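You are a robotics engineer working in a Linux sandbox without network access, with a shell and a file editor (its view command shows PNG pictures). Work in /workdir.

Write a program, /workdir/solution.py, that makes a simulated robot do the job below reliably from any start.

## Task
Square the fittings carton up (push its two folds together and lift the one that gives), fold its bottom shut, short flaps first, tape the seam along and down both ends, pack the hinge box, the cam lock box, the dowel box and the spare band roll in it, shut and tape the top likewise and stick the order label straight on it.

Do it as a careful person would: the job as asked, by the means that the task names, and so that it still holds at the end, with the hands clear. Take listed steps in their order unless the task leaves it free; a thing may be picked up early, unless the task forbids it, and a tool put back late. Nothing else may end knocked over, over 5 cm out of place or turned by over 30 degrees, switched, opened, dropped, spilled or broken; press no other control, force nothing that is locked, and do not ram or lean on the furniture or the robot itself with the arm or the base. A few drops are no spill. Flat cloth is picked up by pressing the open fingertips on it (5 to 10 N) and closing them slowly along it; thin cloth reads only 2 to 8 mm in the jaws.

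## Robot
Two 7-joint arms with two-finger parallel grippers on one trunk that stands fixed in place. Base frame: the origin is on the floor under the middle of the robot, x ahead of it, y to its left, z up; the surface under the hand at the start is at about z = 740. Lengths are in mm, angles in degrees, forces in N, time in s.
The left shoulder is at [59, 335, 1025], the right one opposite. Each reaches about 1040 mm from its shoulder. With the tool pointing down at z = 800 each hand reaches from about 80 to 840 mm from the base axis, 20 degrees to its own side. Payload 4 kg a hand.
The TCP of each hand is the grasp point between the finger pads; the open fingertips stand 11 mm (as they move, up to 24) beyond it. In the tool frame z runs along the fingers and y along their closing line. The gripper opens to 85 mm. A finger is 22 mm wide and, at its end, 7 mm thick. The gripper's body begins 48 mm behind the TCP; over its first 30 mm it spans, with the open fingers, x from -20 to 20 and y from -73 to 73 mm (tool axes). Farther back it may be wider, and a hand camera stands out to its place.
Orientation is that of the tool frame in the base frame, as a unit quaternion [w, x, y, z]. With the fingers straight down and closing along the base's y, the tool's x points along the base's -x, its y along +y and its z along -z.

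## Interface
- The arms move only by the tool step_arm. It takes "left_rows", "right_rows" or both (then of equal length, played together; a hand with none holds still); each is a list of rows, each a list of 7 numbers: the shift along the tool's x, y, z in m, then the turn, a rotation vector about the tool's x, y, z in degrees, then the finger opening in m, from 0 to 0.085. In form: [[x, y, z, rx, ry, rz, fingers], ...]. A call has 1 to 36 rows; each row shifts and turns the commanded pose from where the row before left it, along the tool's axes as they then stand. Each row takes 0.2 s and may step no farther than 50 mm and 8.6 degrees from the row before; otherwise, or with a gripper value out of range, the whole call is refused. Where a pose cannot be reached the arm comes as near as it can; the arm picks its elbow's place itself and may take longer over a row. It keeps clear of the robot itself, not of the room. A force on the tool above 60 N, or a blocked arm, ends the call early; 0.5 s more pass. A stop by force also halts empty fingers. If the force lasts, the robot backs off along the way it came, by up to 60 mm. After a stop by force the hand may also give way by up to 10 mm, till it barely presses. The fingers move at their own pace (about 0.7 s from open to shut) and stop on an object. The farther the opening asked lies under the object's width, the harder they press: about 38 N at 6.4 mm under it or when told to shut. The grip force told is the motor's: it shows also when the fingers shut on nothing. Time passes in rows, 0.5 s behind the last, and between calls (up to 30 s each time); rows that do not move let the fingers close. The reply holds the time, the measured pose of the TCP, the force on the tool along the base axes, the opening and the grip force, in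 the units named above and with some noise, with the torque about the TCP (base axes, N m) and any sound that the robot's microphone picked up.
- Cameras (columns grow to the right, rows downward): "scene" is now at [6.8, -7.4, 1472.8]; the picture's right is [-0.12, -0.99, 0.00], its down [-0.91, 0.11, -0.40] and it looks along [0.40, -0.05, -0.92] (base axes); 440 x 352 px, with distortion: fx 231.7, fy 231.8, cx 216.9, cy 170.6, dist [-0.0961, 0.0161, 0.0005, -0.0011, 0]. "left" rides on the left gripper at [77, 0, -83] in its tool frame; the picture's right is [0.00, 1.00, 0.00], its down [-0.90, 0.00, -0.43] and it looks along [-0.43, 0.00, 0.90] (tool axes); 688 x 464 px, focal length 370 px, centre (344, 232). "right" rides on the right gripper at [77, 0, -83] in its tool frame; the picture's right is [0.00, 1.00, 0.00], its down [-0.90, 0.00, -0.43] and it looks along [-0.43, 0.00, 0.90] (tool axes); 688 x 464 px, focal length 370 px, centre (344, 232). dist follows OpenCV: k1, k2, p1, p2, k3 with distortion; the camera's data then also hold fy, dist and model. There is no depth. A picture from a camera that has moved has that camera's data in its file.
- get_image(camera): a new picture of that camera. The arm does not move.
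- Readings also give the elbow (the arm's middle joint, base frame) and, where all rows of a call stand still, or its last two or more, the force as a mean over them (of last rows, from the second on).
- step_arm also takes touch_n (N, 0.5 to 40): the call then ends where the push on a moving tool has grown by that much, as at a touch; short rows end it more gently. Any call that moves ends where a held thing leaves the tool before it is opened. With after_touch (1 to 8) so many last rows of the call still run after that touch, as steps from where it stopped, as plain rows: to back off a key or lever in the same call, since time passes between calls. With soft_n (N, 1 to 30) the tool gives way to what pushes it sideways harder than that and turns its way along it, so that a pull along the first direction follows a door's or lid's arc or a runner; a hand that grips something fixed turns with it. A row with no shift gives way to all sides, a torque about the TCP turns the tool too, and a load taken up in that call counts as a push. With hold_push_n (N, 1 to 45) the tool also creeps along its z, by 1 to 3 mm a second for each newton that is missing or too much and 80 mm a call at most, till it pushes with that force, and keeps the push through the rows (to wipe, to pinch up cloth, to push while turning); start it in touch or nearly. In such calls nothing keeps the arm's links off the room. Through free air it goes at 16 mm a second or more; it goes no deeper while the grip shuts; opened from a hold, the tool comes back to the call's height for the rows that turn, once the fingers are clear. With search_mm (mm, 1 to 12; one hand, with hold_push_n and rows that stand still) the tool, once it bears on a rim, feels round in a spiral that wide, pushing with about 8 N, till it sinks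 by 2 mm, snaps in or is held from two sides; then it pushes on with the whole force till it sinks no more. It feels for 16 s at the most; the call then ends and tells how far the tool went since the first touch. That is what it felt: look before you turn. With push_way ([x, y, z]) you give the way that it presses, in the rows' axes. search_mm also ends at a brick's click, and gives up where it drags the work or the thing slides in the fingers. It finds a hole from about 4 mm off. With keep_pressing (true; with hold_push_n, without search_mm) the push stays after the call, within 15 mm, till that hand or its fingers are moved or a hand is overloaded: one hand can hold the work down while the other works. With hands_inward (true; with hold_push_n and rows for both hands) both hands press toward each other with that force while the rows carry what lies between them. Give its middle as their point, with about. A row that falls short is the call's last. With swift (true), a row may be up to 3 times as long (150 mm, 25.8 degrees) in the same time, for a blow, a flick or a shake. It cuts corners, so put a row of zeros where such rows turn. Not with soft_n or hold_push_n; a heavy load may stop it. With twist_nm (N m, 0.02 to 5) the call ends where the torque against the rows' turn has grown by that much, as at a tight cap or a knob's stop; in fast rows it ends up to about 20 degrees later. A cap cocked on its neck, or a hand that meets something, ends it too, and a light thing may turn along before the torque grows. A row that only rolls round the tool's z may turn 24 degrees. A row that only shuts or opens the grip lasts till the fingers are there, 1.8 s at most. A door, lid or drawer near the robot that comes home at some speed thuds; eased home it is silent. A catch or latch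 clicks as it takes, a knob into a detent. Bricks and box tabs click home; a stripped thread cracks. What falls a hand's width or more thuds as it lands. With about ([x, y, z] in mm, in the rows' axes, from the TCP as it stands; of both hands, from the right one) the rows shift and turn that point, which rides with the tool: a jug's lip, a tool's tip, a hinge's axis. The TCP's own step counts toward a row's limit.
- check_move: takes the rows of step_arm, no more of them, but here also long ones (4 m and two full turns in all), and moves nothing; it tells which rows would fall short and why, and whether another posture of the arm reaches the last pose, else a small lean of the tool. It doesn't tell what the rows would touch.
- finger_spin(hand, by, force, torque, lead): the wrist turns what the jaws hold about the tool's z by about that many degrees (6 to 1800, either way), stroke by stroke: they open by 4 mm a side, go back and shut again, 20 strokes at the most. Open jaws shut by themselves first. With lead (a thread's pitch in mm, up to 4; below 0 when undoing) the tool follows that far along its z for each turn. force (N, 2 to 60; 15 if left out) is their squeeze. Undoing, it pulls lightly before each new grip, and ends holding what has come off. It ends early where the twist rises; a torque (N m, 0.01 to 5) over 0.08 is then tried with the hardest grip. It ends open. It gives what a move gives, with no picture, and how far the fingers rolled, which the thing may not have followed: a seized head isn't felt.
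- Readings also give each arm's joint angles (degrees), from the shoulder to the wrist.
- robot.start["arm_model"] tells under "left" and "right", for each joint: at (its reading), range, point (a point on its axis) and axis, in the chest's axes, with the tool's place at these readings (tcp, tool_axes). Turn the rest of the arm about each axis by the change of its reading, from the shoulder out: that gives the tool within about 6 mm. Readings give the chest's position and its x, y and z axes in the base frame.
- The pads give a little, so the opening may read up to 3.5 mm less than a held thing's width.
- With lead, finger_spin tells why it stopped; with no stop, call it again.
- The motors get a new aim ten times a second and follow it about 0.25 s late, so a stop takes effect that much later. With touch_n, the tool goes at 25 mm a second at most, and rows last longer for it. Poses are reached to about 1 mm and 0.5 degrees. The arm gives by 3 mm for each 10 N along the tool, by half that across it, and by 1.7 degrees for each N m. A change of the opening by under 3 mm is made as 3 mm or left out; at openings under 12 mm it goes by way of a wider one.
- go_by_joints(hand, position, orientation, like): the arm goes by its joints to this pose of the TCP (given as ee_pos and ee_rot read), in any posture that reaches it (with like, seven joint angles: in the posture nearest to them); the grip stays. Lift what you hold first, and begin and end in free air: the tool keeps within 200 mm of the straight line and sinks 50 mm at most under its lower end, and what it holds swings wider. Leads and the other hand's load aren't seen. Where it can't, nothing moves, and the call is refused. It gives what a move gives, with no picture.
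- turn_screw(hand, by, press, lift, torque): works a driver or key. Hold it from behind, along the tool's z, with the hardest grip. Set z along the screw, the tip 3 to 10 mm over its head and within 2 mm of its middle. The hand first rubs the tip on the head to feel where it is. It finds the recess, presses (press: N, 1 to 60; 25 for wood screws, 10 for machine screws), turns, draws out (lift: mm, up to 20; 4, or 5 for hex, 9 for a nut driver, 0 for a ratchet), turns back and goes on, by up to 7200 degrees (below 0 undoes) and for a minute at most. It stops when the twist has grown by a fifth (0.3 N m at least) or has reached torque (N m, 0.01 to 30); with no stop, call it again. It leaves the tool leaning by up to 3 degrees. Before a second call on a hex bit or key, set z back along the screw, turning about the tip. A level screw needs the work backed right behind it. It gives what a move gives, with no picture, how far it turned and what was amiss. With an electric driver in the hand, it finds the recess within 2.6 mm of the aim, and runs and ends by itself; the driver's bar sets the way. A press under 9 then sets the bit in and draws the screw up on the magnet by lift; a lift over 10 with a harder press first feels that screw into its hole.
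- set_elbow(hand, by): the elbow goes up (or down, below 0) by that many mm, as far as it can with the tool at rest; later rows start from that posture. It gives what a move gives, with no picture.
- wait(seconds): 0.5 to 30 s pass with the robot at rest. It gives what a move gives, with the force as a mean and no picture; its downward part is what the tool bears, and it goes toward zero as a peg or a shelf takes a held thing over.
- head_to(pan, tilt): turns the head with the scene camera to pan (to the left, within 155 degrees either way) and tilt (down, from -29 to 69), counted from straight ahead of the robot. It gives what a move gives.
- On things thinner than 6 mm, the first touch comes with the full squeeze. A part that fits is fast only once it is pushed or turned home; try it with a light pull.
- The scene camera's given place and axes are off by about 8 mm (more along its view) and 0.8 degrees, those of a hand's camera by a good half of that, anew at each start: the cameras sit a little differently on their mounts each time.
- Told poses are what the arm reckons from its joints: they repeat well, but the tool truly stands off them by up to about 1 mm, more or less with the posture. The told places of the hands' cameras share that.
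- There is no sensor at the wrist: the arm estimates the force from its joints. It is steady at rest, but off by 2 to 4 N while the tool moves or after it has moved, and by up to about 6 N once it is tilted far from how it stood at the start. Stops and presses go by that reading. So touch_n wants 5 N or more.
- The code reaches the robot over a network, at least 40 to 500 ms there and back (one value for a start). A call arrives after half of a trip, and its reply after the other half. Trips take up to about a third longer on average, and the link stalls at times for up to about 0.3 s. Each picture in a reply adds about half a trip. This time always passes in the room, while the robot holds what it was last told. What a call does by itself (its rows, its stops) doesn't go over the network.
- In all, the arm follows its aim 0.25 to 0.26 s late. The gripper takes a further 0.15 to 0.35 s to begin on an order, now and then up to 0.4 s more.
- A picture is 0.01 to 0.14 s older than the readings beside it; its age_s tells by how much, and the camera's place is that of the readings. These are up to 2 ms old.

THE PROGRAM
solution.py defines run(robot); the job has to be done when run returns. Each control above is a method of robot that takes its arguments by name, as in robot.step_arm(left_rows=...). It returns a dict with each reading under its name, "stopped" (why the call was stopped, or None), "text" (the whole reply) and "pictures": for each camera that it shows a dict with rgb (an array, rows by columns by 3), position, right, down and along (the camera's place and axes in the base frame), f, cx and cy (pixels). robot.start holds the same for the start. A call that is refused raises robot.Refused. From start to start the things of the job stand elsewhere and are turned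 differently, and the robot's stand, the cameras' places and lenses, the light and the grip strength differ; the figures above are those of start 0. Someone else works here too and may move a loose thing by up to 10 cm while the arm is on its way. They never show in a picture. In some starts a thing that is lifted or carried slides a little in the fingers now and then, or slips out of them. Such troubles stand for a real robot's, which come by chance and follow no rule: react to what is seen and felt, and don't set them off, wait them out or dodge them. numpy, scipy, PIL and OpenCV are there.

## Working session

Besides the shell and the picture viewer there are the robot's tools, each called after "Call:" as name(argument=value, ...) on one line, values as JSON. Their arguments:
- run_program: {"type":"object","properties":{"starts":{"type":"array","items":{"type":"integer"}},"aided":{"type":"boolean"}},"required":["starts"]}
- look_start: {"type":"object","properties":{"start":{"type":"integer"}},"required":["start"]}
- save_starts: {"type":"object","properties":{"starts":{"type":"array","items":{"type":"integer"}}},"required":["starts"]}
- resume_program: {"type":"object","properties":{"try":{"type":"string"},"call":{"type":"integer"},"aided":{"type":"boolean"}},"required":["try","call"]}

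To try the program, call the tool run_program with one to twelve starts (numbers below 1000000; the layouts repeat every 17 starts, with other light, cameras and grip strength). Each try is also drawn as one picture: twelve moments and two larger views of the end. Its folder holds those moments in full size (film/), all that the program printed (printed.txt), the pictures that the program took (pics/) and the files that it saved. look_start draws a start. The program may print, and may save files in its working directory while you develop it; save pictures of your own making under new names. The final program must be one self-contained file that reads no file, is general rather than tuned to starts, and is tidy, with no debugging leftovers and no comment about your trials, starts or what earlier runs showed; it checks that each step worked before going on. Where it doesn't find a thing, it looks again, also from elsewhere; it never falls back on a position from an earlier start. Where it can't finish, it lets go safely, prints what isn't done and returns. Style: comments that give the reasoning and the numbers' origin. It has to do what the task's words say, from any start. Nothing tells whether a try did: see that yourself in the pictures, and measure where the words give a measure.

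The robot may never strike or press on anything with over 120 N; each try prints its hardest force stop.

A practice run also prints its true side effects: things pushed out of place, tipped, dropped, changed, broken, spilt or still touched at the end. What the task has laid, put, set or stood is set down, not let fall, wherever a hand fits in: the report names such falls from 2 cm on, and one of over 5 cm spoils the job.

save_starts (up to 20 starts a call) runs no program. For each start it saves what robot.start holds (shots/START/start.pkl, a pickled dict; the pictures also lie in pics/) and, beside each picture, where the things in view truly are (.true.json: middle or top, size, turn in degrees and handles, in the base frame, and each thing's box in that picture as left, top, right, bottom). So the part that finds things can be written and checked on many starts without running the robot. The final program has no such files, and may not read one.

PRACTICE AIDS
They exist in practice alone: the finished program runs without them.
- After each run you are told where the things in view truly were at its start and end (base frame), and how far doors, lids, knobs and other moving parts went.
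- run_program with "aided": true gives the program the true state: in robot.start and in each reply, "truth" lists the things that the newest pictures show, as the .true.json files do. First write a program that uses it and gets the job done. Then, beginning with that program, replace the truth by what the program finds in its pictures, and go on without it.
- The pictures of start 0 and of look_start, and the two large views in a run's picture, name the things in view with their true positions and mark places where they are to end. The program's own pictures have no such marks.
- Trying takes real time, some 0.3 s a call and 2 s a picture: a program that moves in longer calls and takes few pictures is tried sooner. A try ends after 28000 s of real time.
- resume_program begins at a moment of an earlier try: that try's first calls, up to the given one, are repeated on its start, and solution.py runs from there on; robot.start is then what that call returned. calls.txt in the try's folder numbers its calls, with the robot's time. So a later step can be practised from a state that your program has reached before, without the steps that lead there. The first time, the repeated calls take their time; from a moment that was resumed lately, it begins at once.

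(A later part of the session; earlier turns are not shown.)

```bash
cd /workdir && cat src/skills.py
```

```text
# ---------------------------------------------------------------- the carton

# Measured on the carton: 220 x 150 x 96 inside, of 3 mm board, with flaps of 75.
HALF_LENGTH, HALF_WIDTH, HALF_HEIGHT = 113.0, 78.0, 49.5      # outside, shut
SHORT_HINGE, LONG_HINGE = 44.5, 48.0      # from the middle of the walls
FLAP = 75.0
ON_SIDE, ON_FLAPS, ON_BOTTOM = TABLE + 78.5, TABLE + 124, TABLE + 49.5    # height of that middle
CREASE_TIME = 10        # a crease held this long springs back by 40 %; longer gains nothing


class Place:
    """A thing's middle and yaw; u runs along it and w across, to the left of u."""

    def __init__(self, x, y, z, yaw):
        self.middle, self.yaw = vec(x, y, z), yaw
        self.u, self.w = heading(yaw), heading(yaw + 90)

    def at(self, u=0, w=0, z=0):
        return self.middle + u * self.u + w * self.w + z * Z

    def but(self, z=None, yaw=None):
        return Place(*self.middle[:2], self.middle[2] if z is None else z, self.yaw if yaw is None else yaw)

    def toward(self, other, f):
        return Place(*self.middle + f * (other.middle - self.middle), self.yaw + f * (other.yaw - self.yaw))

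    def facing(self, yaw):
        """The same place of a symmetric thing, with u as near to yaw as can be."""
        return self.but(yaw=yaw + wrap(self.yaw - yaw, 180))


def park(body, *hands, beside=0):
    """Up and out to the hand's own side, with the camera to the front."""
    R = frame(leaning(X, 20), X)
    body.fly(**{h: (vec(500, beside / 2 + SIDE[h] * 360, 1080), R) for h in hands})


def fold_poses(flat, along=0):
    """Shut fingertips at the two folds. Flat finger faces would lock both layers in dead centre,
    so they lean, and a corner meets the lower layer on the left and the upper one on the right."""
    u = flat.u
    return (by_tip(flat.at(-203, along, 2), frame(leaning(u, 10), -flat.w)),
            by_tip(flat.at(202, along, 8), frame(leaning(-u, 10), -flat.w)))


def square_up(body, flat, along=0):
    """Squeezes the folds, lifts the right one on its arc, and creases the corners by going past square."""
    u = flat.u
    left, right = fold_poses(flat, along)
    body.fly(left=[shifted(left, 130 * Z), left], right=[shifted(right, 130 * Z), right, shifted(right, 140 * Z - 150 * u)])
    body.move(left=left, right=right, mm=20)
    body.shift(left=28 * u, right=-28 * u, mm=3, rest=2)
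    tips = {h: body.pose(h)[0] + body.aim[h][1][:, 2] * tip_length(0) for h in HANDS}
    expect(abs((tips[RIGHT] - tips[LEFT]) @ u - 381) < 9, 'the fingers did not meet the folds')
    hub = tips[RIGHT] - 150 * (cos(2) * u + sin(2) * Z)

    def poses(angle):
        press = np.interp(angle, [10, 30, 50, 80], [16, 4, 2, 1])       # the squeeze fades as the fold gives
        short = np.interp(angle, [45, 80, 120, 140], [0, 5, 5, 1])      # the finger rolls onto the corner
        lean = np.interp(angle, [20, 85], [10, 33])                     # clear of the rising left wall
        slide = np.interp(angle, [30, 85], [0, 70]) * u                 # away from the goods
        roll = 7 * ((cos(10) - cos(lean)) * u + (sin(lean) - sin(10)) * Z)
        diagonal = unit((220 + 150 * cos(angle)) * u + 150 * sin(angle) * Z)
        arc = (150 - short) * (cos(angle) * u + sin(angle) * Z)
        tip = hub + slide + arc - press * diagonal
        tilt = next((t for t in range(0, 31) if body.arm[RIGHT].room(by_tip(tip, turned(u, t) @ right[1])) > 25), 30)
        return (by_tip(tips[LEFT] + slide + press * u + roll, frame(leaning(u, lean), -flat.w)),
                by_tip(tip + 10 * sin(tilt) * Z, turned(u, tilt) @ right[1]))

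    way = [poses(a) for a in (10, 20, 30, 45, 60, 75, 85)]
    body.move(left=[p[0] for p in way], right=[p[1] for p in way], mm=8)
    body.shift(left=-25 * u + 30 * Z)
    body.shift(left=-90 * u + 200 * Z)
    body.move(right=[poses(a)[1] for a in range(93, 143, 7)], mm=8)
    body.wait(CREASE_TIME - 2)
    body.move(right=[poses(a)[1] for a in (133, 125, 116, 108, 99, 91)], mm=8, rest=2)
    body.shift(right=15 * Z + 3 * u, mm=5)
    body.shift(right=60 * Z + 90 * u)
    middle = hub + (70 - 116.5) * u - along * flat.w
    return Place(*middle[:2], ON_SIDE, flat.yaw)


SPREAD = 60     # of the fingertips that hold the carton: both stay on its 96 mm wall


def wall_pose(hand, place, half, tilt, lean=33):
    """Fingertips on the wall that lies half from the middle, along u for the right hand and against it for the left.

    The hand leans out to clear wall and flaps, and is swung about u by tilt."""
    out = -SIDE[hand] * place.u
    down = turned(place.u, tilt) @ -Z
    R = frame(cos(lean) * down - sin(lean) * out, out)
    return by_tip(place.middle + half * out + 10 * R[:, 0], R, SPREAD)


def plan_carry(body, start, end, half, flip):
    """The places and turns of the point between the hands, each hand's best first tilt, and the arms' margin."""
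    turn = 90 if flip else 0
    way = [(start.toward(end, f), turn * f) for f in np.linspace(0, 1, 5)]
    if flip:    # the farthest corner is 146 from the middle
        way = [(start, 0)] + [(p.but(z=TABLE + 165), t) for p, t in way] + [(end.but(z=end.middle[2] - 1), turn)]
    higher = 18 if end.middle[2] < ON_SIDE else 0       # on its bottom it is so low that the cameras would meet things
    way = [(Place(*p.middle + turned(p.u, turn - t) @ Z * higher, p.yaw), t) for p, t in way]
    tilts, margin = {}, 60
    for h in HANDS:
        rooms = {tilt: body.arm[h].room(*[wall_pose(h, p, half, tilt - t) for p, t in way[:2] + way[-2:]])
                 for tilt in (range(30, 76, 5) if flip else range(-30, 31, 10))}
        tilts[h] = max(rooms, key=lambda tilt: min(rooms[tilt], 60) - abs(tilt - turn * .6) / 3)
        margin = min(margin, rooms[tilts[h]])
    return way, tilts, margin


def carry(body, start, end, half, flip=False):
    """Squeezes the carton between both hands and brings it from start to end; u points to the right hand.

    A flip lifts it and turns its near side up; otherwise it slides on the table."""
    way, tilts, _ = plan_carry(body, start, end, half, flip)

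    def poses(gap, part):
        return {h: [wall_pose(h, p, half + gap, tilts[h] - t) for p, t in part] for h in HANDS}

    def above(place):
        top = max(place.middle[2] + 175, TABLE + 245)
        return {h: body.arm[h].within_reach(wall_pose(h, place.but(z=top), half + 50, 15)) for h in HANDS}

    def squeeze(u):
        return (body.lag(RIGHT) - body.lag(LEFT)) @ u

    body.fly(**{h: [pose] + poses(0, way)[h] for h, pose in above(start).items()})
    body.move(**poses(22, way[:1]))
    body.move(mm=5, rest=2, **poses(-7, way[:1]))
    expect(7 < squeeze(start.u) < 22, 'the carton is not between the hands')
    body.move(mm=15, deg=5, rest=2, **poses(-7, way[1:]))
    held = squeeze(end.u)
    body.move(mm=8, **poses(22, way[-1:]))
    body.move(**above(end))
    expect(held > 5, 'the carton slipped out of the hands')


def swing(body, start, end):
    """Yaws the standing carton: by its ends while they point more to the sides, else by its long walls."""
    stops = [start, end]
    if (abs(start.yaw) > 47) != (abs(end.yaw) > 47):
        stops.insert(1, start.toward(end, (math.copysign(47, start.yaw + end.yaw) - start.yaw) / (end.yaw - start.yaw)))
    for a, b in zip(stops, stops[1:]):
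        by_ends = abs(a.yaw + b.yaw) / 2 > 47
        to_right = (-180 if a.yaw > 0 else 0) if by_ends else -90
        carry(body, a.but(yaw=a.yaw + to_right), b.but(yaw=b.yaw + to_right),
              HALF_LENGTH if by_ends else HALF_WIDTH)


def flap_pose(hinge, inward, angle, R, radius, gap=0, opening=0):
    """Fingertips on the outer face of a flap that is folded inward by angle."""
    along, face = cos(angle) * Z + sin(angle) * inward, sin(angle) * Z - cos(angle) * inward
    corner = 10.5 * abs(R[:, 0] @ face) + 6.5 * abs(R[:, 1] @ face)
    return by_tip(hinge + radius * along + (2.5 + corner + gap) * face, R, opening)


def fold_short_flaps(body, box):
    """Folds both at once, as one alone would push the carton away. Creased to 130 degrees,
    just short of the goods, they come to rest near 78."""
    def pose(hand, angle, gap=0):
        inward = SIDE[hand] * box.u
        hinge = box.at(z=SHORT_HINGE) - (HALF_LENGTH - 1.5) * inward
        return flap_pose(hinge, inward, angle, frame(leaning(inward, 15), -inward), 55, gap)

    body.fly(**{h: [shifted(pose(h, 0, 35), 60 * Z), pose(h, 130)] for h in HANDS})
    body.move(**{h: pose(h, 0, 15) for h in HANDS})
    body.move(mm=8, **{h: [pose(h, a) for a in (0, 15, 30, 45, 60, 75, 90, 105, 118, 130)] for h in HANDS})
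    body.wait(CREASE_TIME)
    body.move(mm=8, **{h: [pose(h, a) for a in (115, 100, 85, 68)] for h in HANDS})
    body.shift(**{h: 90 * Z - SIDE[h] * 70 * box.u for h in HANDS})


def fold_long_flaps(body, box):
    """A long flap jams on the short ones unless these lie flat, so the left hand holds them down
    for the right flap, which then holds them for the left one."""
    w = box.w
    hinge = {h: box.at(-70, SIDE[h] * (HALF_WIDTH - 1.5), LONG_HINGE) for h in HANDS}
    right = lambda lean: frame(leaning(w, lean), -w)

    def on_edge(angle, gap=0):
        """Pressing on the flap's edge pins the light carton, where a push on its face would slide it."""
        press = np.interp(angle, [10, 35], [4.5, 1.5]) - gap
        point = (FLAP - press) * (cos(angle) * Z + sin(angle) * w) + 1.5 * (sin(angle) * Z - cos(angle) * w)
        return by_tip(hinge[RIGHT] + point, right(np.interp(angle, [15, 45], [20, 40])))

    holding = by_tip(box.at(0, 30, LONG_HINGE - 6), frame(leaning(-w, 10), -w), 85)
    body.fly(right=[shifted(on_edge(0, 50), -70 * w), on_edge(0), on_edge(60)], left=[shifted(holding, 125 * Z + 20 * w), holding])
    body.move(left=[shifted(holding, 100 * Z), shifted(holding, 35 * Z)])
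    body.move(left=holding, mm=8)
    body.move(right=on_edge(0, 20))
    body.move(right=[on_edge(a) for a in (0, 5, 10, 15, 20, 27, 35, 45)]
              + [flap_pose(hinge[RIGHT], w, a, right(50), r) for a, r in ((60, 60), (75, 52), (90, 45), (101, 45))],
              mm=5, rest=2)
    expect(norm(body.lag(RIGHT)) < 13, 'the right long flap jams')
    left = lambda angle, gap=0: flap_pose(hinge[LEFT], -w, angle, frame(leaning(-w, 30), -w), 50, gap)
    body.move(left=shifted(holding, 105 * Z))
    body.move(left=[shifted(left(0, 25), 60 * Z), left(0, 15)])
    body.move(left=[left(a) for a in (0, 15, 30, 45, 60, 75, 90, 99)], mm=8, rest=2)
    expect(norm(body.lag(LEFT)) < 13, 'the left long flap jams')
    body.wait(CREASE_TIME)
    body.shift(mm=10, **{h: 70 * Z + SIDE[h] * 40 * w for h in HANDS})
    body.shift(**{h: 40 * Z + SIDE[h] * 70 * w for h in HANDS})


# ---------------------------------------------------------------- taping

ROLLER = vec(183, 32, 8)    # in the tool's axes, with the gun gripped just behind its roll


def gun_pose(box, u, height, lean, roller=ROLLER):
    """The pose that has the roller u along the seam and height over the top, with the gun nose down
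    and its handle leaning toward the near end."""
    R = frame(box.w, leaning(box.u, lean))
    return box.at(u, 0, HALF_HEIGHT + height) - R @ roller, R


def beside_pose(box):
    """The left fingertips on the left flap, leaning away from the gun's path."""
    return by_tip(box.at(0, 53, HALF_HEIGHT - 2), frame(leaning(-box.w, 45), -box.w), 60)


def hold_shut(body, box):
    """The left fingertips, one on each long flap, hold the near end down."""
    pose = by_tip(box.at(-75, 0, HALF_HEIGHT - 9), frame(leaning(box.u, 12), -box.u), 56)
    body.fly(left=[shifted(pose, 100 * Z), pose])
    body.move(left=pose, mm=8, rest=2)
    expect(4 < body.lag(LEFT)[2] < 14, 'the long flaps do not lie shut')


def tape_seam(body, box, roller=ROLLER):
    """Up the far end, along the seam and down the near end, where a tilt brings the blade down."""
    way = lambda *points: [gun_pose(box, *p, roller) for p in points]
    body.fly(right=way((160, 40, 0), (145, -50, 0), (118, 8, 0), (40, 8, 0), (-40, 8, 25), (-120, 8, 47), (-145, -50, 30)))
    body.move(right=way((145, -50, 0)), mm=15)
    body.heard = ''
    body.move(right=way((114, -50, 0)), mm=4, rest=5)
    body.move(right=way((114, -25, 0), (116, -5, 0), (118, 8, 0), (116, 15, 0), (105, 14, 0), (98, 8, 0), (40, 8, 0)), mm=4)
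    expect('rip' in body.heard, 'the tape did not take')
    # The tape now holds the flaps: the left hand makes way and pins the carton from the side.
    aside = beside_pose(box)
    body.shift(left=50 * Z)
    body.shift(left=100 * box.w)
    body.fly(left=shifted(aside, 45 * Z + 15 * box.w))
    body.move(left=shifted(aside, 20 * Z))
    body.move(left=aside, mm=6)
    body.move(right=way((0, 8, 10), (-40, 8, 25), (-80, 8, 40), (-105, 8, 47)), mm=5, deg=2.5)
    body.move(right=way((-116, 9, 47), (-123, 3, 47), (-122, -8, 47), (-118, -30, 47), (-118, -55, 47)), mm=4)
    body.heard = ''
    body.move(right=way((-120, -55, 40), (-122, -55, 35)), mm=4, deg=2, rest=2)
    expect('snap' in body.heard, 'the tape was not cut')
    body.move(right=way((-145, -50, 30)), mm=6)
    body.move(right=way((-150, 60, 20)))
    body.shift(left=40 * Z, mm=15)


def take_gun(body, grip):
    R = frame(-Z, grip.u)
    body.fly(right=[(grip.at(z=200), R, 50), (grip.at(), R)])
    body.move(right=(grip.at(z=50),))
    body.move(right=(grip.at(),), mm=20)
    body.grip(RIGHT, 0)
    expect(19 < body.opening(RIGHT) < 25, 'the handle of the tape gun is not in the fingers')
    body.carrying.add(RIGHT)
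    body.move(right=(grip.at(z=300),), rest=0)


def lay_gun(body, grip):
    body.fly(right=(grip.at(z=300), frame(-Z, grip.u)))
    body.move(right=(grip.at(z=45),), rest=0)
    body.move(right=(grip.at(),), mm=6)
    body.carrying.discard(RIGHT)
    body.grip(RIGHT, 50)
    body.move(right=(grip.at(z=220),))


# ---------------------------------------------------------------- packing

FLOOR = TABLE + 6.5     # on the short bottom flaps; between them it is 3 lower
GRIP_HEIGHT = 27        # of the TCP over a good's foot: the fingertips end 5 to 9 over it


def pack_pose(box, u, w, lean, size):
    """The fingers close along the carton and the camera points across it, over its middle. At the ends the
    hand is too wide to go down upright, so it leans and sets the good on its inner edge."""
    R = frame(leaning(np.sign(u) * box.u, lean), -np.sign(w) * box.w)
    floor = FLOOR if lean else FLOOR - 3
    height = GRIP_HEIGHT * cos(lean) + size[1] / 2 * sin(lean)
    return box.at(u, w, floor + height + .5 - box.middle[2]), R


def pack_good(body, good, size, box, u, w, lean, off=0):
    arm = body.arm[LEFT]
    goal = pack_pose(box, u, w, lean, size)
    options = []
    for way in (good.u, -good.u):
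        point = good.middle - off * way
        point[2] = TABLE + GRIP_HEIGHT
        away = unit((point - arm.shoulder) * vec(1, 1, 0))
        for tilt in range(0, 31, 5):
            R = frame(leaning(away, tilt), way)
            if arm.room((point + 50 * Z, R)) > 5:
                break
        above = arm.within_reach((point + 130 * Z, R, 85))
        options.append((body.route(LEFT, above)[0], point, R, above))
    _, point, R, above = min(options, key=lambda o: o[0])
    body.fly(left=[above, (point, R)])
    body.move(left=(point + 50 * Z, R, size[1] + 22))
    body.move(left=(point,), mm=15)
    body.grip(LEFT, size[1] - 4)
    expect(body.now['left_grip_force'] > 8, 'it is not in the fingers')
    body.carrying.add(LEFT)
    body.move(left=[(point + 50 * Z,), arm.within_reach((point + 220 * Z, R))], mm=25)
    body.fly(left=[shifted(goal, 205 * Z), goal])
    body.move(left=shifted(goal, 45 * Z), mm=25)
    body.move(left=goal, mm=6)
    body.carrying.discard(LEFT)
    body.grip(LEFT, size[1] + 8)
    body.shift(left=-35 * goal[1][:, 2], mm=6)
    body.shift(left=175 * Z)
```

```bash
cd /workdir && cat src/plan.py src/job0.py src/dbg.py src/e1.py; cat mk.sh lg.sh see.sh last.sh
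```

```text
# ---------------------------------------------------------------- where to work

def work_spot(body, flat, edge, leaflet, things):
    """Where to stand the carton, and its yaw for taping. The gun's way uses up most of the right arm's reach.

    things: (middle, radius) of what stands about."""
    right, left = body.arm[RIGHT], body.arm[LEFT]

    def space(x, y):
        gaps = [norm((middle[:2] - (x, y))) - radius - 160 for middle, radius in things]
        return min(x - edge - 130, leaflet - x - 205, *gaps)

    def reach(x, y, yaw):
        boxes = [Place(x, y, z, yaw) for z in (ON_FLAPS, ON_BOTTOM)]
        return min(min(right.room(gun_pose(b, 150, -50, 0), gun_pose(b, 118, 15, 0), gun_pose(b, -123, 3, 47),
                                  gun_pose(b, -145, -50, 30)), left.room(beside_pose(b))) for b in boxes)

    spots = [(x, y) for x in np.arange(edge + 120, leaflet - 170, 10) for y in flat.middle[1] + np.arange(-60, 81, 20)]
    spots = sorted(spots, key=lambda s: -space(*s))
    expect(spots and space(*spots[0]) > -40, 'there is no room to work')
    options = [(min(reach(x, y, yaw), 70) + 3 * min(space(x, y), 15) - abs(yaw - LIKED_YAW) / 2 - abs(y - 40) / 10, x, y, yaw)
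               for x, y in spots[:60] for yaw in range(-30, 31, 5)]
    _, x, y, yaw = max(options)
    spot = Place(x, y, ON_FLAPS, yaw)

    def turning(x, y):
        return plan_carry(body, Place(x, y, ON_SIDE, -90), Place(x, y, ON_BOTTOM, -90), HALF_LENGTH, True)[2]

    x, y = max(spots[:60:2], key=lambda s: turning(*s) + 3 * min(space(*s), 15) - norm(spot.middle[:2] - s) / 10)
    return Place(x, y, ON_FLAPS, -90), spot
LIKED_YAW = -10


GOODS = {'hinge box': ((110, 55, 35), (-58, -30, 25, 20)), 'dowel box': ((70, 45, 32), (60, -30, 25, 0)),
         'cam lock box': ((80, 50, 30), (3, -30, 0, 0)), 'spare band roll': ((56, 56, 22), (3, 37, 0, 0))}
def mark(*a): pass
def seal(b, box, spot, gun):
    mark('short', box); fold_short_flaps(b, box)
    mark('swing', box); swing(b, box.facing(math.copysign(90, spot.yaw)), spot)
    mark('long', spot); fold_long_flaps(b, spot)
    mark('hold', spot); park(b, RIGHT); hold_shut(b, spot)
    mark('gun', spot); take_gun(b, gun)
    mark('tape', spot); tape_seam(b, spot)
    mark('gunback', spot); lay_gun(b, gun)
def job(b, W, first=0, last=9):
    flat, gun = W['flat'], W['gun']
    across, spot = W.get('spot') or work_spot(b, flat, W['edge'], W['leaflet'], W['things'])
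    mark('spot', across); mark('spot', spot)
    low = across.but(z=ON_BOTTOM)
    if first <= 0:
        mark('square', None); lying = square_up(b, flat, -30)
        mark('flip1', lying); carry(b, lying, across, HALF_LENGTH, True)
    if first <= 1 <= last:
        seal(b, across, spot, gun)
    if first <= 2 <= last:
        mark('back', spot); swing(b, spot, across.facing(math.copysign(90, spot.yaw)))
        mark('flip2', across); carry(b, across, across.but(z=ON_SIDE), HALF_LENGTH, True)
        mark('flip3', across.but(z=ON_SIDE)); carry(b, across.but(z=ON_SIDE), low, HALF_LENGTH, True)
    if first <= 3 <= last:
        mark('park', low); park(b, RIGHT)
        for n, (size, where) in GOODS.items():
            mark(n, low); pack_good(b, W[n], size, low, *where)
    if first <= 4 <= last:
        seal(b, low, spot.but(z=ON_BOTTOM), gun)


LOG = open('log.txt', 'w')
def log(*a):
    print(*[np.round(x, 1) if isinstance(x, (np.ndarray, float)) else x for x in a], file=LOG, flush=True)
def truth(b):
    t = b.now.get('truth', [])
    if isinstance(t, dict): t = t['things']
    return {x['name'].replace('fittings carton ', '').replace('fittings ', ''): x for x in t}
def ts(b):
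    t = truth(b); c = t.get('carton')
    o = '%d,%d,%d y%d t%d ' % (*c['centre'], c['yaw'], c['tilt']) if c else ''
    if 'inside' in t: o += 'I%d,%d,%d ' % tuple(t['inside']['top'])
    g = lambda n: '%d' % t[n]['now'] if n in t else '.'
    o += 'W ' + ' '.join(g(w + ' wall') for w in ('left', 'right', 'back'))
    for e in ('bottom', 'top'):
        o += ' ' + e[0].upper() + ' ' + ' '.join(g('%s %s flap' % (w, e)) for w in ('left', 'right', 'front', 'back'))
    return o
def thing(b, n):
    t = truth(b).get(n)
    return '%s %s y%s t%s' % (n[:5], [int(v) for v in t['centre']], t['yaw'], t['tilt']) if t else n[:5] + ' -'
_call = Body.call
NCALL = [0]
def call(self, name, **kw):
    import sys
    r = _call(self, name, **kw); NCALL[0] += 1
    fr = sys._getframe(1)
    while fr.f_code.co_name in ('move', 'shift', 'grip', 'fly', 'wait', '<lambda>', 'snap'): fr = fr.f_back
    f = lambda v: '[' + ' '.join('%.0f' % x for x in v) + ']'
    if name != 'get_image':
        hs = [h for h in HANDS if h + '_rows' in kw]
        log(NCALL[0], '%s:%d' % (fr.f_code.co_name, fr.f_lineno), *['%s%s e%s F%s g%.0f' % (h[0], f(self.pose(h)[0]), f(self.lag(h)), f(self.force(h)), self.opening(h)) for h in hs],
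            '|', ts(self), *re.findall('heard:(.*)', r['text']), 'STOP ' + r['stopped'][:110] if r['stopped'] else '', '#', *[f(self.joints(h)) for h in hs])
    return r
Body.call = call
def snap(b, cam='scene'): return b.call('get_image', camera=cam)['pictures'][cam]
def mark(tag, p):
    log('==', tag, *[thing(B[0], n) for n in list(GOODS) + ['red tape gun']]); snap(B[0])
B = []
def world(b):
    th = truth(b); P = lambda n: Place(*th[n]['centre'], th[n]['yaw'])
    c = Place(565, 115, 740, -90); g = Place(588, -245, 769, 0)
    W = dict(flat=Place(*c.at(75)[:2], TABLE, c.yaw), gun=Place(*g.at(-42, -17.5)[:2], 777, g.yaw))
    W.update({'hinge box': Place(520, 476, 757, -166), 'cam lock box': Place(757, 216, 755, 80), 'dowel box': Place(703, 437, 756, 179), 'spare band roll': Place(425, 279, 751, 0)})
    W['spot'] = Place(575, 40, ON_FLAPS, -90), Place(575, 80, ON_FLAPS, -15)
    return W
def run(robot):
    b = Body(robot); B.append(b); W = world(b)
    b.call('head_to', pan=0, tilt=58)
    try: job(b, W)
    except Trouble as e: print('trouble', e)
    mark('end', None)
#!/bin/bash
cd /workdir; cat $(for f in "$@"; do echo src/$f.py; done) > solution.py; python3 -m py_compile solution.py
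#!/bin/bash
# lg.sh [n] [grep]  (Q=1 keeps joints, D=dir)
cd /workdir; D=${D:-$(./last.sh)}
if [ -z "$Q" ]; then sed 's/ *#.*//' $D/log.txt; else cat $D/log.txt; fi | grep -E "${2:-.}" | cut -c1-${W:-220} | tail -n ${1:-60}; tail -n 8 $D/printed.txt | cut -c1-300; tail -1 $D/calls.txt
#!/bin/bash
# see.sh N cols scale pattern : log + montage of last N pics
cd /workdir; D=$(./last.sh); cut -c1-200 $D/log.txt | tail -n ${TAIL:-60}; ./m.py a ${2:-3} ${3:-1.2} r $(ls $D/pics/*${4:-}.png | grep -v '/000_' | tail -${1:-6})
#!/bin/bash
ls -d /workdir/runs/* | sort | tail -${1:-1} | head -1
```

```bash
cd /workdir && ./mk.sh core skills plan job0 dbg e1 && cat fake.py | head -120; cat ut.py; cat m.py
```

```text
import os,sys,json,pickle; os.environ['OMP_NUM_THREADS']='1'; os.environ['OPENBLAS_NUM_THREADS']='1'
exec(''.join(open('/workdir/src/%s.py'%f).read() for f in ('core','skills','plan','job0')))
EDGE=[279,375,428,325,455,337,409,419,375,435,371,419,309,409,363,415,315]
LEAF=[733,825,845,778,915,778,872,825,825,890,805,880,740,805,833,853,783]
def expect(*a): pass
def world(s):
    th={}
    for c in ['scene','right','left']:
        for t in json.load(open(f'/workdir/shots/{s}/pics/000_{c}.true.json'))['things']: th[t['name']]=t
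    if s in (4,9): th['red tape gun']={'centre':{4:[690,-110,769],9:[690,-135,769]}[s],'yaw':0}
    P=lambda n:Place(*th[n]['centre'],th[n]['yaw'])
    c=P('fittings carton'); g=P('red tape gun')
    W=dict(flat=Place(*c.at(75)[:2],TABLE,c.yaw),gun=Place(*g.at(-42,-17.5)[:2],777,g.yaw),edge=EDGE[s],leaflet=LEAF[s],label=P('order label'))
    W['things']=[(g.at(38,8),55),(g.at(-100,-18),15),(g.at(141,-50),15)]
    for n,(sz,_) in GOODS.items(): W[n]=P(n); W['things'].append((W[n].middle,(sz[0]+sz[1])/4))
    ob={'table':(vec(EDGE[s]+400,0,640),np.eye(3),vec(400,900,100)),'roll':(g.at(38,8),np.eye(3),vec(48,48,29)),
        'handle':(g.at(-85,-18),turned(Z,g.yaw),vec(68,11,16)),'disp':(W['label'].at(0,55,-38),turned(Z,W['label'].yaw),vec(48,55,37)),
        'leaf':(vec(LEAF[s]+48,20,872),turned(Y,20),vec(3,210,141))}
    for n,(sz,_) in GOODS.items(): ob[n]=(W[n].middle,turned(Z,W[n].yaw),vec(*sz)/2)
    return W,ob
def spheres(p,R,g,P):
    t=tip_length(g); s=[(x,y*(g/2+3.5),t-4,4) for x in(-7,7) for y in(-1,1)]
    s+=[(x,y*(38+g*.35),-32,8) for x in(-10,10) for y in(-1,1)]+[(x,y*58,-75,10) for x in(-10,10) for y in(-1,1)]
    s+=[(0,0,-100,38),(0,0,-150,46),(0,0,-200,46),(0,0,-255,46),(0,0,-308,50),(77,0,-83,20),(55,25,-165,22),(55,-25,-165,22)]
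    s=np.array(s); c=p+s[:,:3]@R.T
    fa=np.array([P[5]+(P[3]-P[5])*f for f in(.25,.5,.75,1)])
    return np.vstack([c,fa]),np.r_[s[:,3],[50]*4]
def sd(c,r,b):
    d=np.abs((c-b[0])@b[1])-b[2]
    return (np.linalg.norm(np.maximum(d,0),axis=1)+np.minimum(d.max(1),0)-r).min()
class Fake:
    class Refused(Exception): pass
    def __init__(s,n,ob):
        s.start=pickle.load(open(f'/workdir/shots/{n}/start.pkl','rb')); s.ob=ob
        s.A={h:Arm(s.start['arm_model'][h],vec(*s.start['chest position'])) for h in HANDS}
        s.q={h:vec(*s.start[h+'_joint angles']) for h in HANDS}; s.g={h:85 for h in HANDS}
        s.c={h:s.A[h].forward(s.q[h])[:2] for h in HANDS}; s.tag='-'; s.box=None; s.bad={}; s.first={}; s.t=0; s.nj=0
        s.start.update(s.rep())
    def note(s,k,v):
        fr=sys._getframe(2)
        while fr.f_code.co_name in('call','move','shift','grip','fly','step_arm'): fr=fr.f_back
        k=s.first.setdefault((s.tag,k[:6]),'%s:%d %s'%(s.tag[:7],fr.f_lineno-OFF,k))
        if abs(v)>abs(s.bad.get(k,0)): s.bad[k]=int(v)
    def rep(s):
        o={'stopped':None,'text':''}
        for h in HANDS:
            p,R=s.c[h]; x,y,z,w=Rotation.from_matrix(R).as_quat()
            o.update({h+'_ee_pos':p,h+'_ee_rot':[w,x,y,z],h+'_joint angles':s.q[h],h+'_opening':s.g[h],h+'_grip_force':0})
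        return o
    def wait(s,seconds): s.t+=seconds; return s.rep()
    def go_by_joints(s,hand,position,orientation,like): s.q[hand]=vec(*like); s.t+=2; s.nj+=1; return s.rep()
    def get_image(s,camera): return s.rep()
    def step_arm(s,touch_n=None,**kw):
        flying=sys._getframe(3).f_code.co_name=='fly'
        n=len(next(iter(kw.values()))); s.t+=.2*n+.8
        for k in range(n):
            for h in HANDS:
                if h+'_rows' not in kw: continue
                r=np.array(kw[h+'_rows'][k]); p,R=s.c[h]
                assert norm(r[:3])<=.05 and norm(r[3:6])<=8.6
                s.c[h]=(p+R@r[:3]*1000,R@matrix(np.radians(r[3:6]))); s.g[h]=r[6]*1000
            if k%2 and k<n-1: continue
            S={}
            for h in HANDS:
                if h+'_rows' in kw:
                    s.q[h],e=s.A[h].follow(s.q[h],s.c[h])
                    if e>8: s.note(h[0]+' miss q'+''.join(str(i+1) for i in np.where(abs(s.q[h]-s.A[h].middle)>s.A[h].limit-s.A[h].middle-1)[0]),e)
                p,R,P,_=s.A[h].forward(s.q[h]); S[h]=c,r=spheres(p,R,s.g[h],P)
                if h+'_rows' not in kw: continue
                for n_,b in s.ob.items():
                    if n_==s.tag or (n_ in('handle','roll') and s.tag in('gun','tape','gunback') and h==RIGHT): continue
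                    d=sd(c,r,b)
                    if d<(-3 if n_=='table' else 3): s.note(h[0]+' '+n_[:5],d-.99 if d<0 else d+1)
                if flying and s.box:
                    d=sd(c,r,s.box)
                    if d<5: s.note(h[0]+' BOX',d-.99 if d<0 else d+1)
            d=(np.linalg.norm(S[LEFT][0][:,None]-S[RIGHT][0],axis=2)-S[LEFT][1][:,None]-S[RIGHT][1]).min()
            if d<10: s.note('hands',d-.99 if d<0 else d+1)
        return s.rep()
OFF=open('/workdir/src/core.py').read().count('\n')
def one(n):
    global mark
    W,ob=world(n); f=Fake(n,ob); b=Body(f); out=[]
    def mark(tag,p):
        if f.tag in GOODS: ob.pop(f.tag,None)
        f.tag=tag; f.box=None
        if tag=='spot': out.append('(%d,%d|%d)'%(*p.middle[:2],p.yaw))
        elif p is not None:
            z=p.middle[2]; Rz=turned(Z,p.yaw)
            if z==ON_SIDE: f.box=(p.middle,Rz,vec(113,123,78))
            else:
                top=z+(50 if tag in('gun','tape','gunback','back','flip2','label') else 95 if tag=='hold' else 123)
                f.box=(vec(*p.middle[:2],(top+740)/2),Rz,vec(113,78,(top-740)/2))
    job(b,W)
    return '%d %s t%d j%d '%(n,''.join(out),f.t,f.nj)+'; '.join('%s %d'%kv for kv in f.bad.items())
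if __name__=='__main__':
    from multiprocessing import Pool
    for r in Pool(2).imap(one,[int(a) for a in sys.argv[1:]] or range(17)): print(r[:int(os.environ.get('W',700))],flush=True)
import json, numpy as np, cv2
from PIL import Image
def load(path):
    path=path.replace('.png','')
    d=json.load(open(path+'.json'))
    p={k:(np.array(v,float) if isinstance(v,list) else v) for k,v in d.items()}
    p['rgb']=np.array(Image.open(path+'.png').convert('RGB'))
    return p
def proj(p,P):
    d=np.asarray(P,float)-p['position']
    z=d@p['along']; x=d@p['right']/z; y=d@p['down']/z
    if 'dist' in p:
        k1,k2,p1,p2,k3=p['dist']; r=x*x+y*y; g=1+k1*r+k2*r*r+k3*r**3
        x,y=x*g+2*p1*x*y+p2*(r+2*x*x), y*g+p1*(r+2*y*y)+2*p2*x*y
    return np.stack([p['cx']+p['f']*x,p['cy']+p.get('fy',p['f'])*y],-1)
def ray(p,u,v):
    d=p['along']+p['right']*(u-p['cx'])/p['f']+p['down']*(v-p['cy'])/p['f']
    return d/np.linalg.norm(d)
def atz(p,u,v,z):
    d=ray(p,u,v); return p['position']+d*(z-p['position'][2])/d[2]
def tri(obs):
    A=np.zeros((3,3));b=np.zeros(3)
    for p,u,v in obs:
        d=ray(p,u,v);M=np.eye(3)-np.outer(d,d);A+=M;b+=M@p['position']
    return np.linalg.solve(A,b)
def ortho(p,z,x0,x1,y0,y1,s=3,grid=10):
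    # picture: up = +x, left = +y
    xs=np.arange(x1,x0,-1/s); ys=np.arange(y1,y0,-1/s)
    Yg,Xg=np.meshgrid(ys,xs)
    uv=proj(p,np.stack([Xg,Yg,np.full_like(Xg,z)],-1)).astype(np.float32)
    im=cv2.remap(p['rgb'],uv[...,0],uv[...,1],cv2.INTER_CUBIC)
    if grid:
        o=im.copy()
        for x in range(int(np.ceil(x0/grid))*grid,int(x1),grid):
            cv2.line(o,(0,int((x1-x)*s)),(im.shape[1],int((x1-x)*s)),(0,255,255),1)
        for y in range(int(np.ceil(y0/grid))*grid,int(y1),grid):
            cv2.line(o,(int((y1-y)*s),0),(int((y1-y)*s),im.shape[0]),(0,255,255),1)
        im=cv2.addWeighted(im,.8,o,.2,0)
        for x in range(int(np.ceil(x0/grid))*grid,int(x1),grid):
            cv2.putText(im,str(x),(0,int((x1-x)*s)),0,.35,(255,255,0))
        for y in range(int(np.ceil(y0/grid))*grid,int(y1),grid*2):
            cv2.putText(im,str(y),(int((y1-y)*s),10),0,.35,(255,255,0))
    return im
def save(n,*ims):
    h=max(i.shape[0] for i in ims)
    Image.fromarray(np.hstack([np.pad(i,((0,h-i.shape[0]),(0,4),(0,0))) for i in ims])).save(f'/workdir/v/{n}.png')
#!/usr/bin/env python3
# montage: m.py out cols scale [r] files...
import sys
from PIL import Image, ImageDraw
out,cols,sc=sys.argv[1],int(sys.argv[2]),float(sys.argv[3])
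fs=sys.argv[4:]; r=False
if fs[0]=='r': r=True; fs=fs[1:]
ims=[Image.open(f).convert('RGB') for f in fs]
if r: ims=[i.rotate(180) if 'scene' not in f else i for i,f in zip(ims,fs)]
w=int(max(i.width for i in ims)*sc); h=int(max(i.height for i in ims)*sc)
W=Image.new('RGB',(w*min(cols,len(ims)),h*((len(ims)+cols-1)//cols)))
for k,(i,f) in enumerate(zip(ims,fs)):
    s=min(w/i.width,h/i.height)
    j=i.resize((int(i.width*s),int(i.height*s)),Image.LANCZOS)
    ImageDraw.Draw(j).text((3,3),f.split('/')[-1][:-4] if cols<9 else '',fill=(255,255,0))
    W.paste(j,(w*(k%cols),h*(k//cols)))
W.save('/workdir/v/'+out+'.png')
```

Call:
run_program(starts=[10], aided=true)

```text
start 10: the program ran to its end; ended at 481 s after 180 calls; force stops 1, the hardest at 87 N; side effects: pk carton front top is still touched; pk band is still touched; picture: runs/031_start10/film.png
truly, at the start (base frame, mm): fittings carton middle [565.0, 115.0, 742.0], turned -90.0 degrees; hinge box middle [520.0, 476.0, 757.0], turned -166.0 degrees; fittings carton inside top [523.0, 115.0, 818.0], turned -90.0 degrees; cam lock box middle [757.0, 216.0, 755.0], turned 80.0 degrees; dowel box middle [703.0, 437.0, 756.0], turned 179.0 degrees; spare band roll middle [425.0, 279.0, 751.0], turned -145.0 degrees; order label middle [602.0, -400.0, 815.0], turned -90.0 degrees; fittings carton back bottom flap middle [479.0, -35.0, 751.0], turned to 0.0 degrees (shut 90.0, open 0.0); fittings carton back wall middle [565.0, -35.0, 751.0], turned to 178.0 degrees (shut 90.0, open 0.0); fittings carton left bottom flap middle [483.0, 150.0, 748.0], turned to 0.0 degrees (shut 90.0, open 0.0); red tape gun middle [588.0, -245.0, 769.0], turned 0.0 degrees; fittings carton back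 top flap middle [651.0, -35.0, 751.0], turned to 0.0 degrees (shut 90.0, open 0.0); fittings carton left wall middle [565.0, 150.0, 748.0], turned to 2.0 degrees (shut 90.0, open 0.0); fittings carton front bottom flap middle [479.0, 115.0, 742.0], turned to 0.0 degrees (shut 90.0, open 0.0); fittings carton left top flap middle [647.0, 150.0, 748.0], turned to 0.0 degrees (shut 90.0, open 0.0); fittings carton front top flap middle [651.0, 115.0, 742.0], turned to 0.0 degrees (shut 90.0, open 0.0)
truly, at the end (base frame, mm): fittings carton middle [653.0, 37.0, 790.0], turned -91.0 degrees; hinge box middle [583.0, 102.0, 765.0], turned -175.0 degrees; fittings carton inside top [577.0, 38.0, 748.0], turned -91.0 degrees; cam lock box middle [556.0, 32.0, 759.0], turned 3.0 degrees; dowel box middle [559.0, -31.0, 763.0], turned -178.0 degrees; spare band roll middle [620.0, 34.0, 796.0], turned 31.0 degrees; order label middle [602.0, -400.0, 815.0], turned -90.0 degrees; fittings carton front bottom flap middle [615.0, 37.0, 742.0], turned to 90.1 degrees (shut 90.0, open 0.0); fittings carton front top flap middle [647.0, 37.0, 876.0], turned to 9.4 degrees (shut 90.0, open 0.0); fittings carton right bottom flap middle [575.0, -36.0, 746.0], turned to 89.8 degrees (shut 90.0, open 0.0); fittings carton back bottom flap middle [538.0, 39.0, 742.0], turned to 90.0 degrees (shut 90.0, open 0.0); fittings carton left bottom flap middle [577.0, 112.0, 746.0], turned to 89.8 degrees (shut 90.0, open 0.0); fittings carton right wall middle [575.0, -74.0, 790.0], turned to 90.0 degrees (shut 90.0, open 0.0); fittings carton back wall middle [500.0, 39.0, 790.0], turned to 90.0 degrees (shut 90.0, open 0.0); fittings carton left wall middle [578.0, 150.0, 790.0], turned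 to 90.0 degrees (shut 90.0, open 0.0); fittings carton right top flap middle [575.0, -74.0, 872.0], turned to 0.0 degrees (shut 90.0, open 0.0)
truly, parts that move: fittings carton back bottom flap turns from 90 (shut) to 0 (open) degrees: 0 at the start, 0 to 90.3 on the way, 90 at the end; fittings carton back wall turns from 90 (shut) to 0 (open) degrees: 178 at the start, 45 to 178 on the way, 90 at the end; fittings carton left bottom flap turns from 90 (shut) to 0 (open) degrees: 0 at the start, 0 to 127.5 on the way, 89.8 at the end; fittings carton back top flap turns from 90 (shut) to 0 (open) degrees: 0 at the start, -1.5 to 3.7 on the way, -1.4 at the end; fittings carton left wall turns from 90 (shut) to 0 (open) degrees: 2 at the start, 2 to 135 on the way, 90 at the end; fittings carton front bottom flap turns from 90 (shut) to 0 (open) degrees: 0 at the start, 0 to 90.6 on the way, 90.1 at the end; fittings carton left top flap turns from 90 (shut) to 0 (open) degrees: 0 at the start, 0 to 0 on the way, -0 at the end; fittings carton front top flap turns from 90 (shut) to 0 (open) degrees: 0 at the start, -1.2 to 9.4 on the way, 9.4 at the end
trouble stopped in row 8 (left hand): the force on the tool passed its limit at 87 N (the readings are from after the stop); the commanded pose is now the measured one
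```

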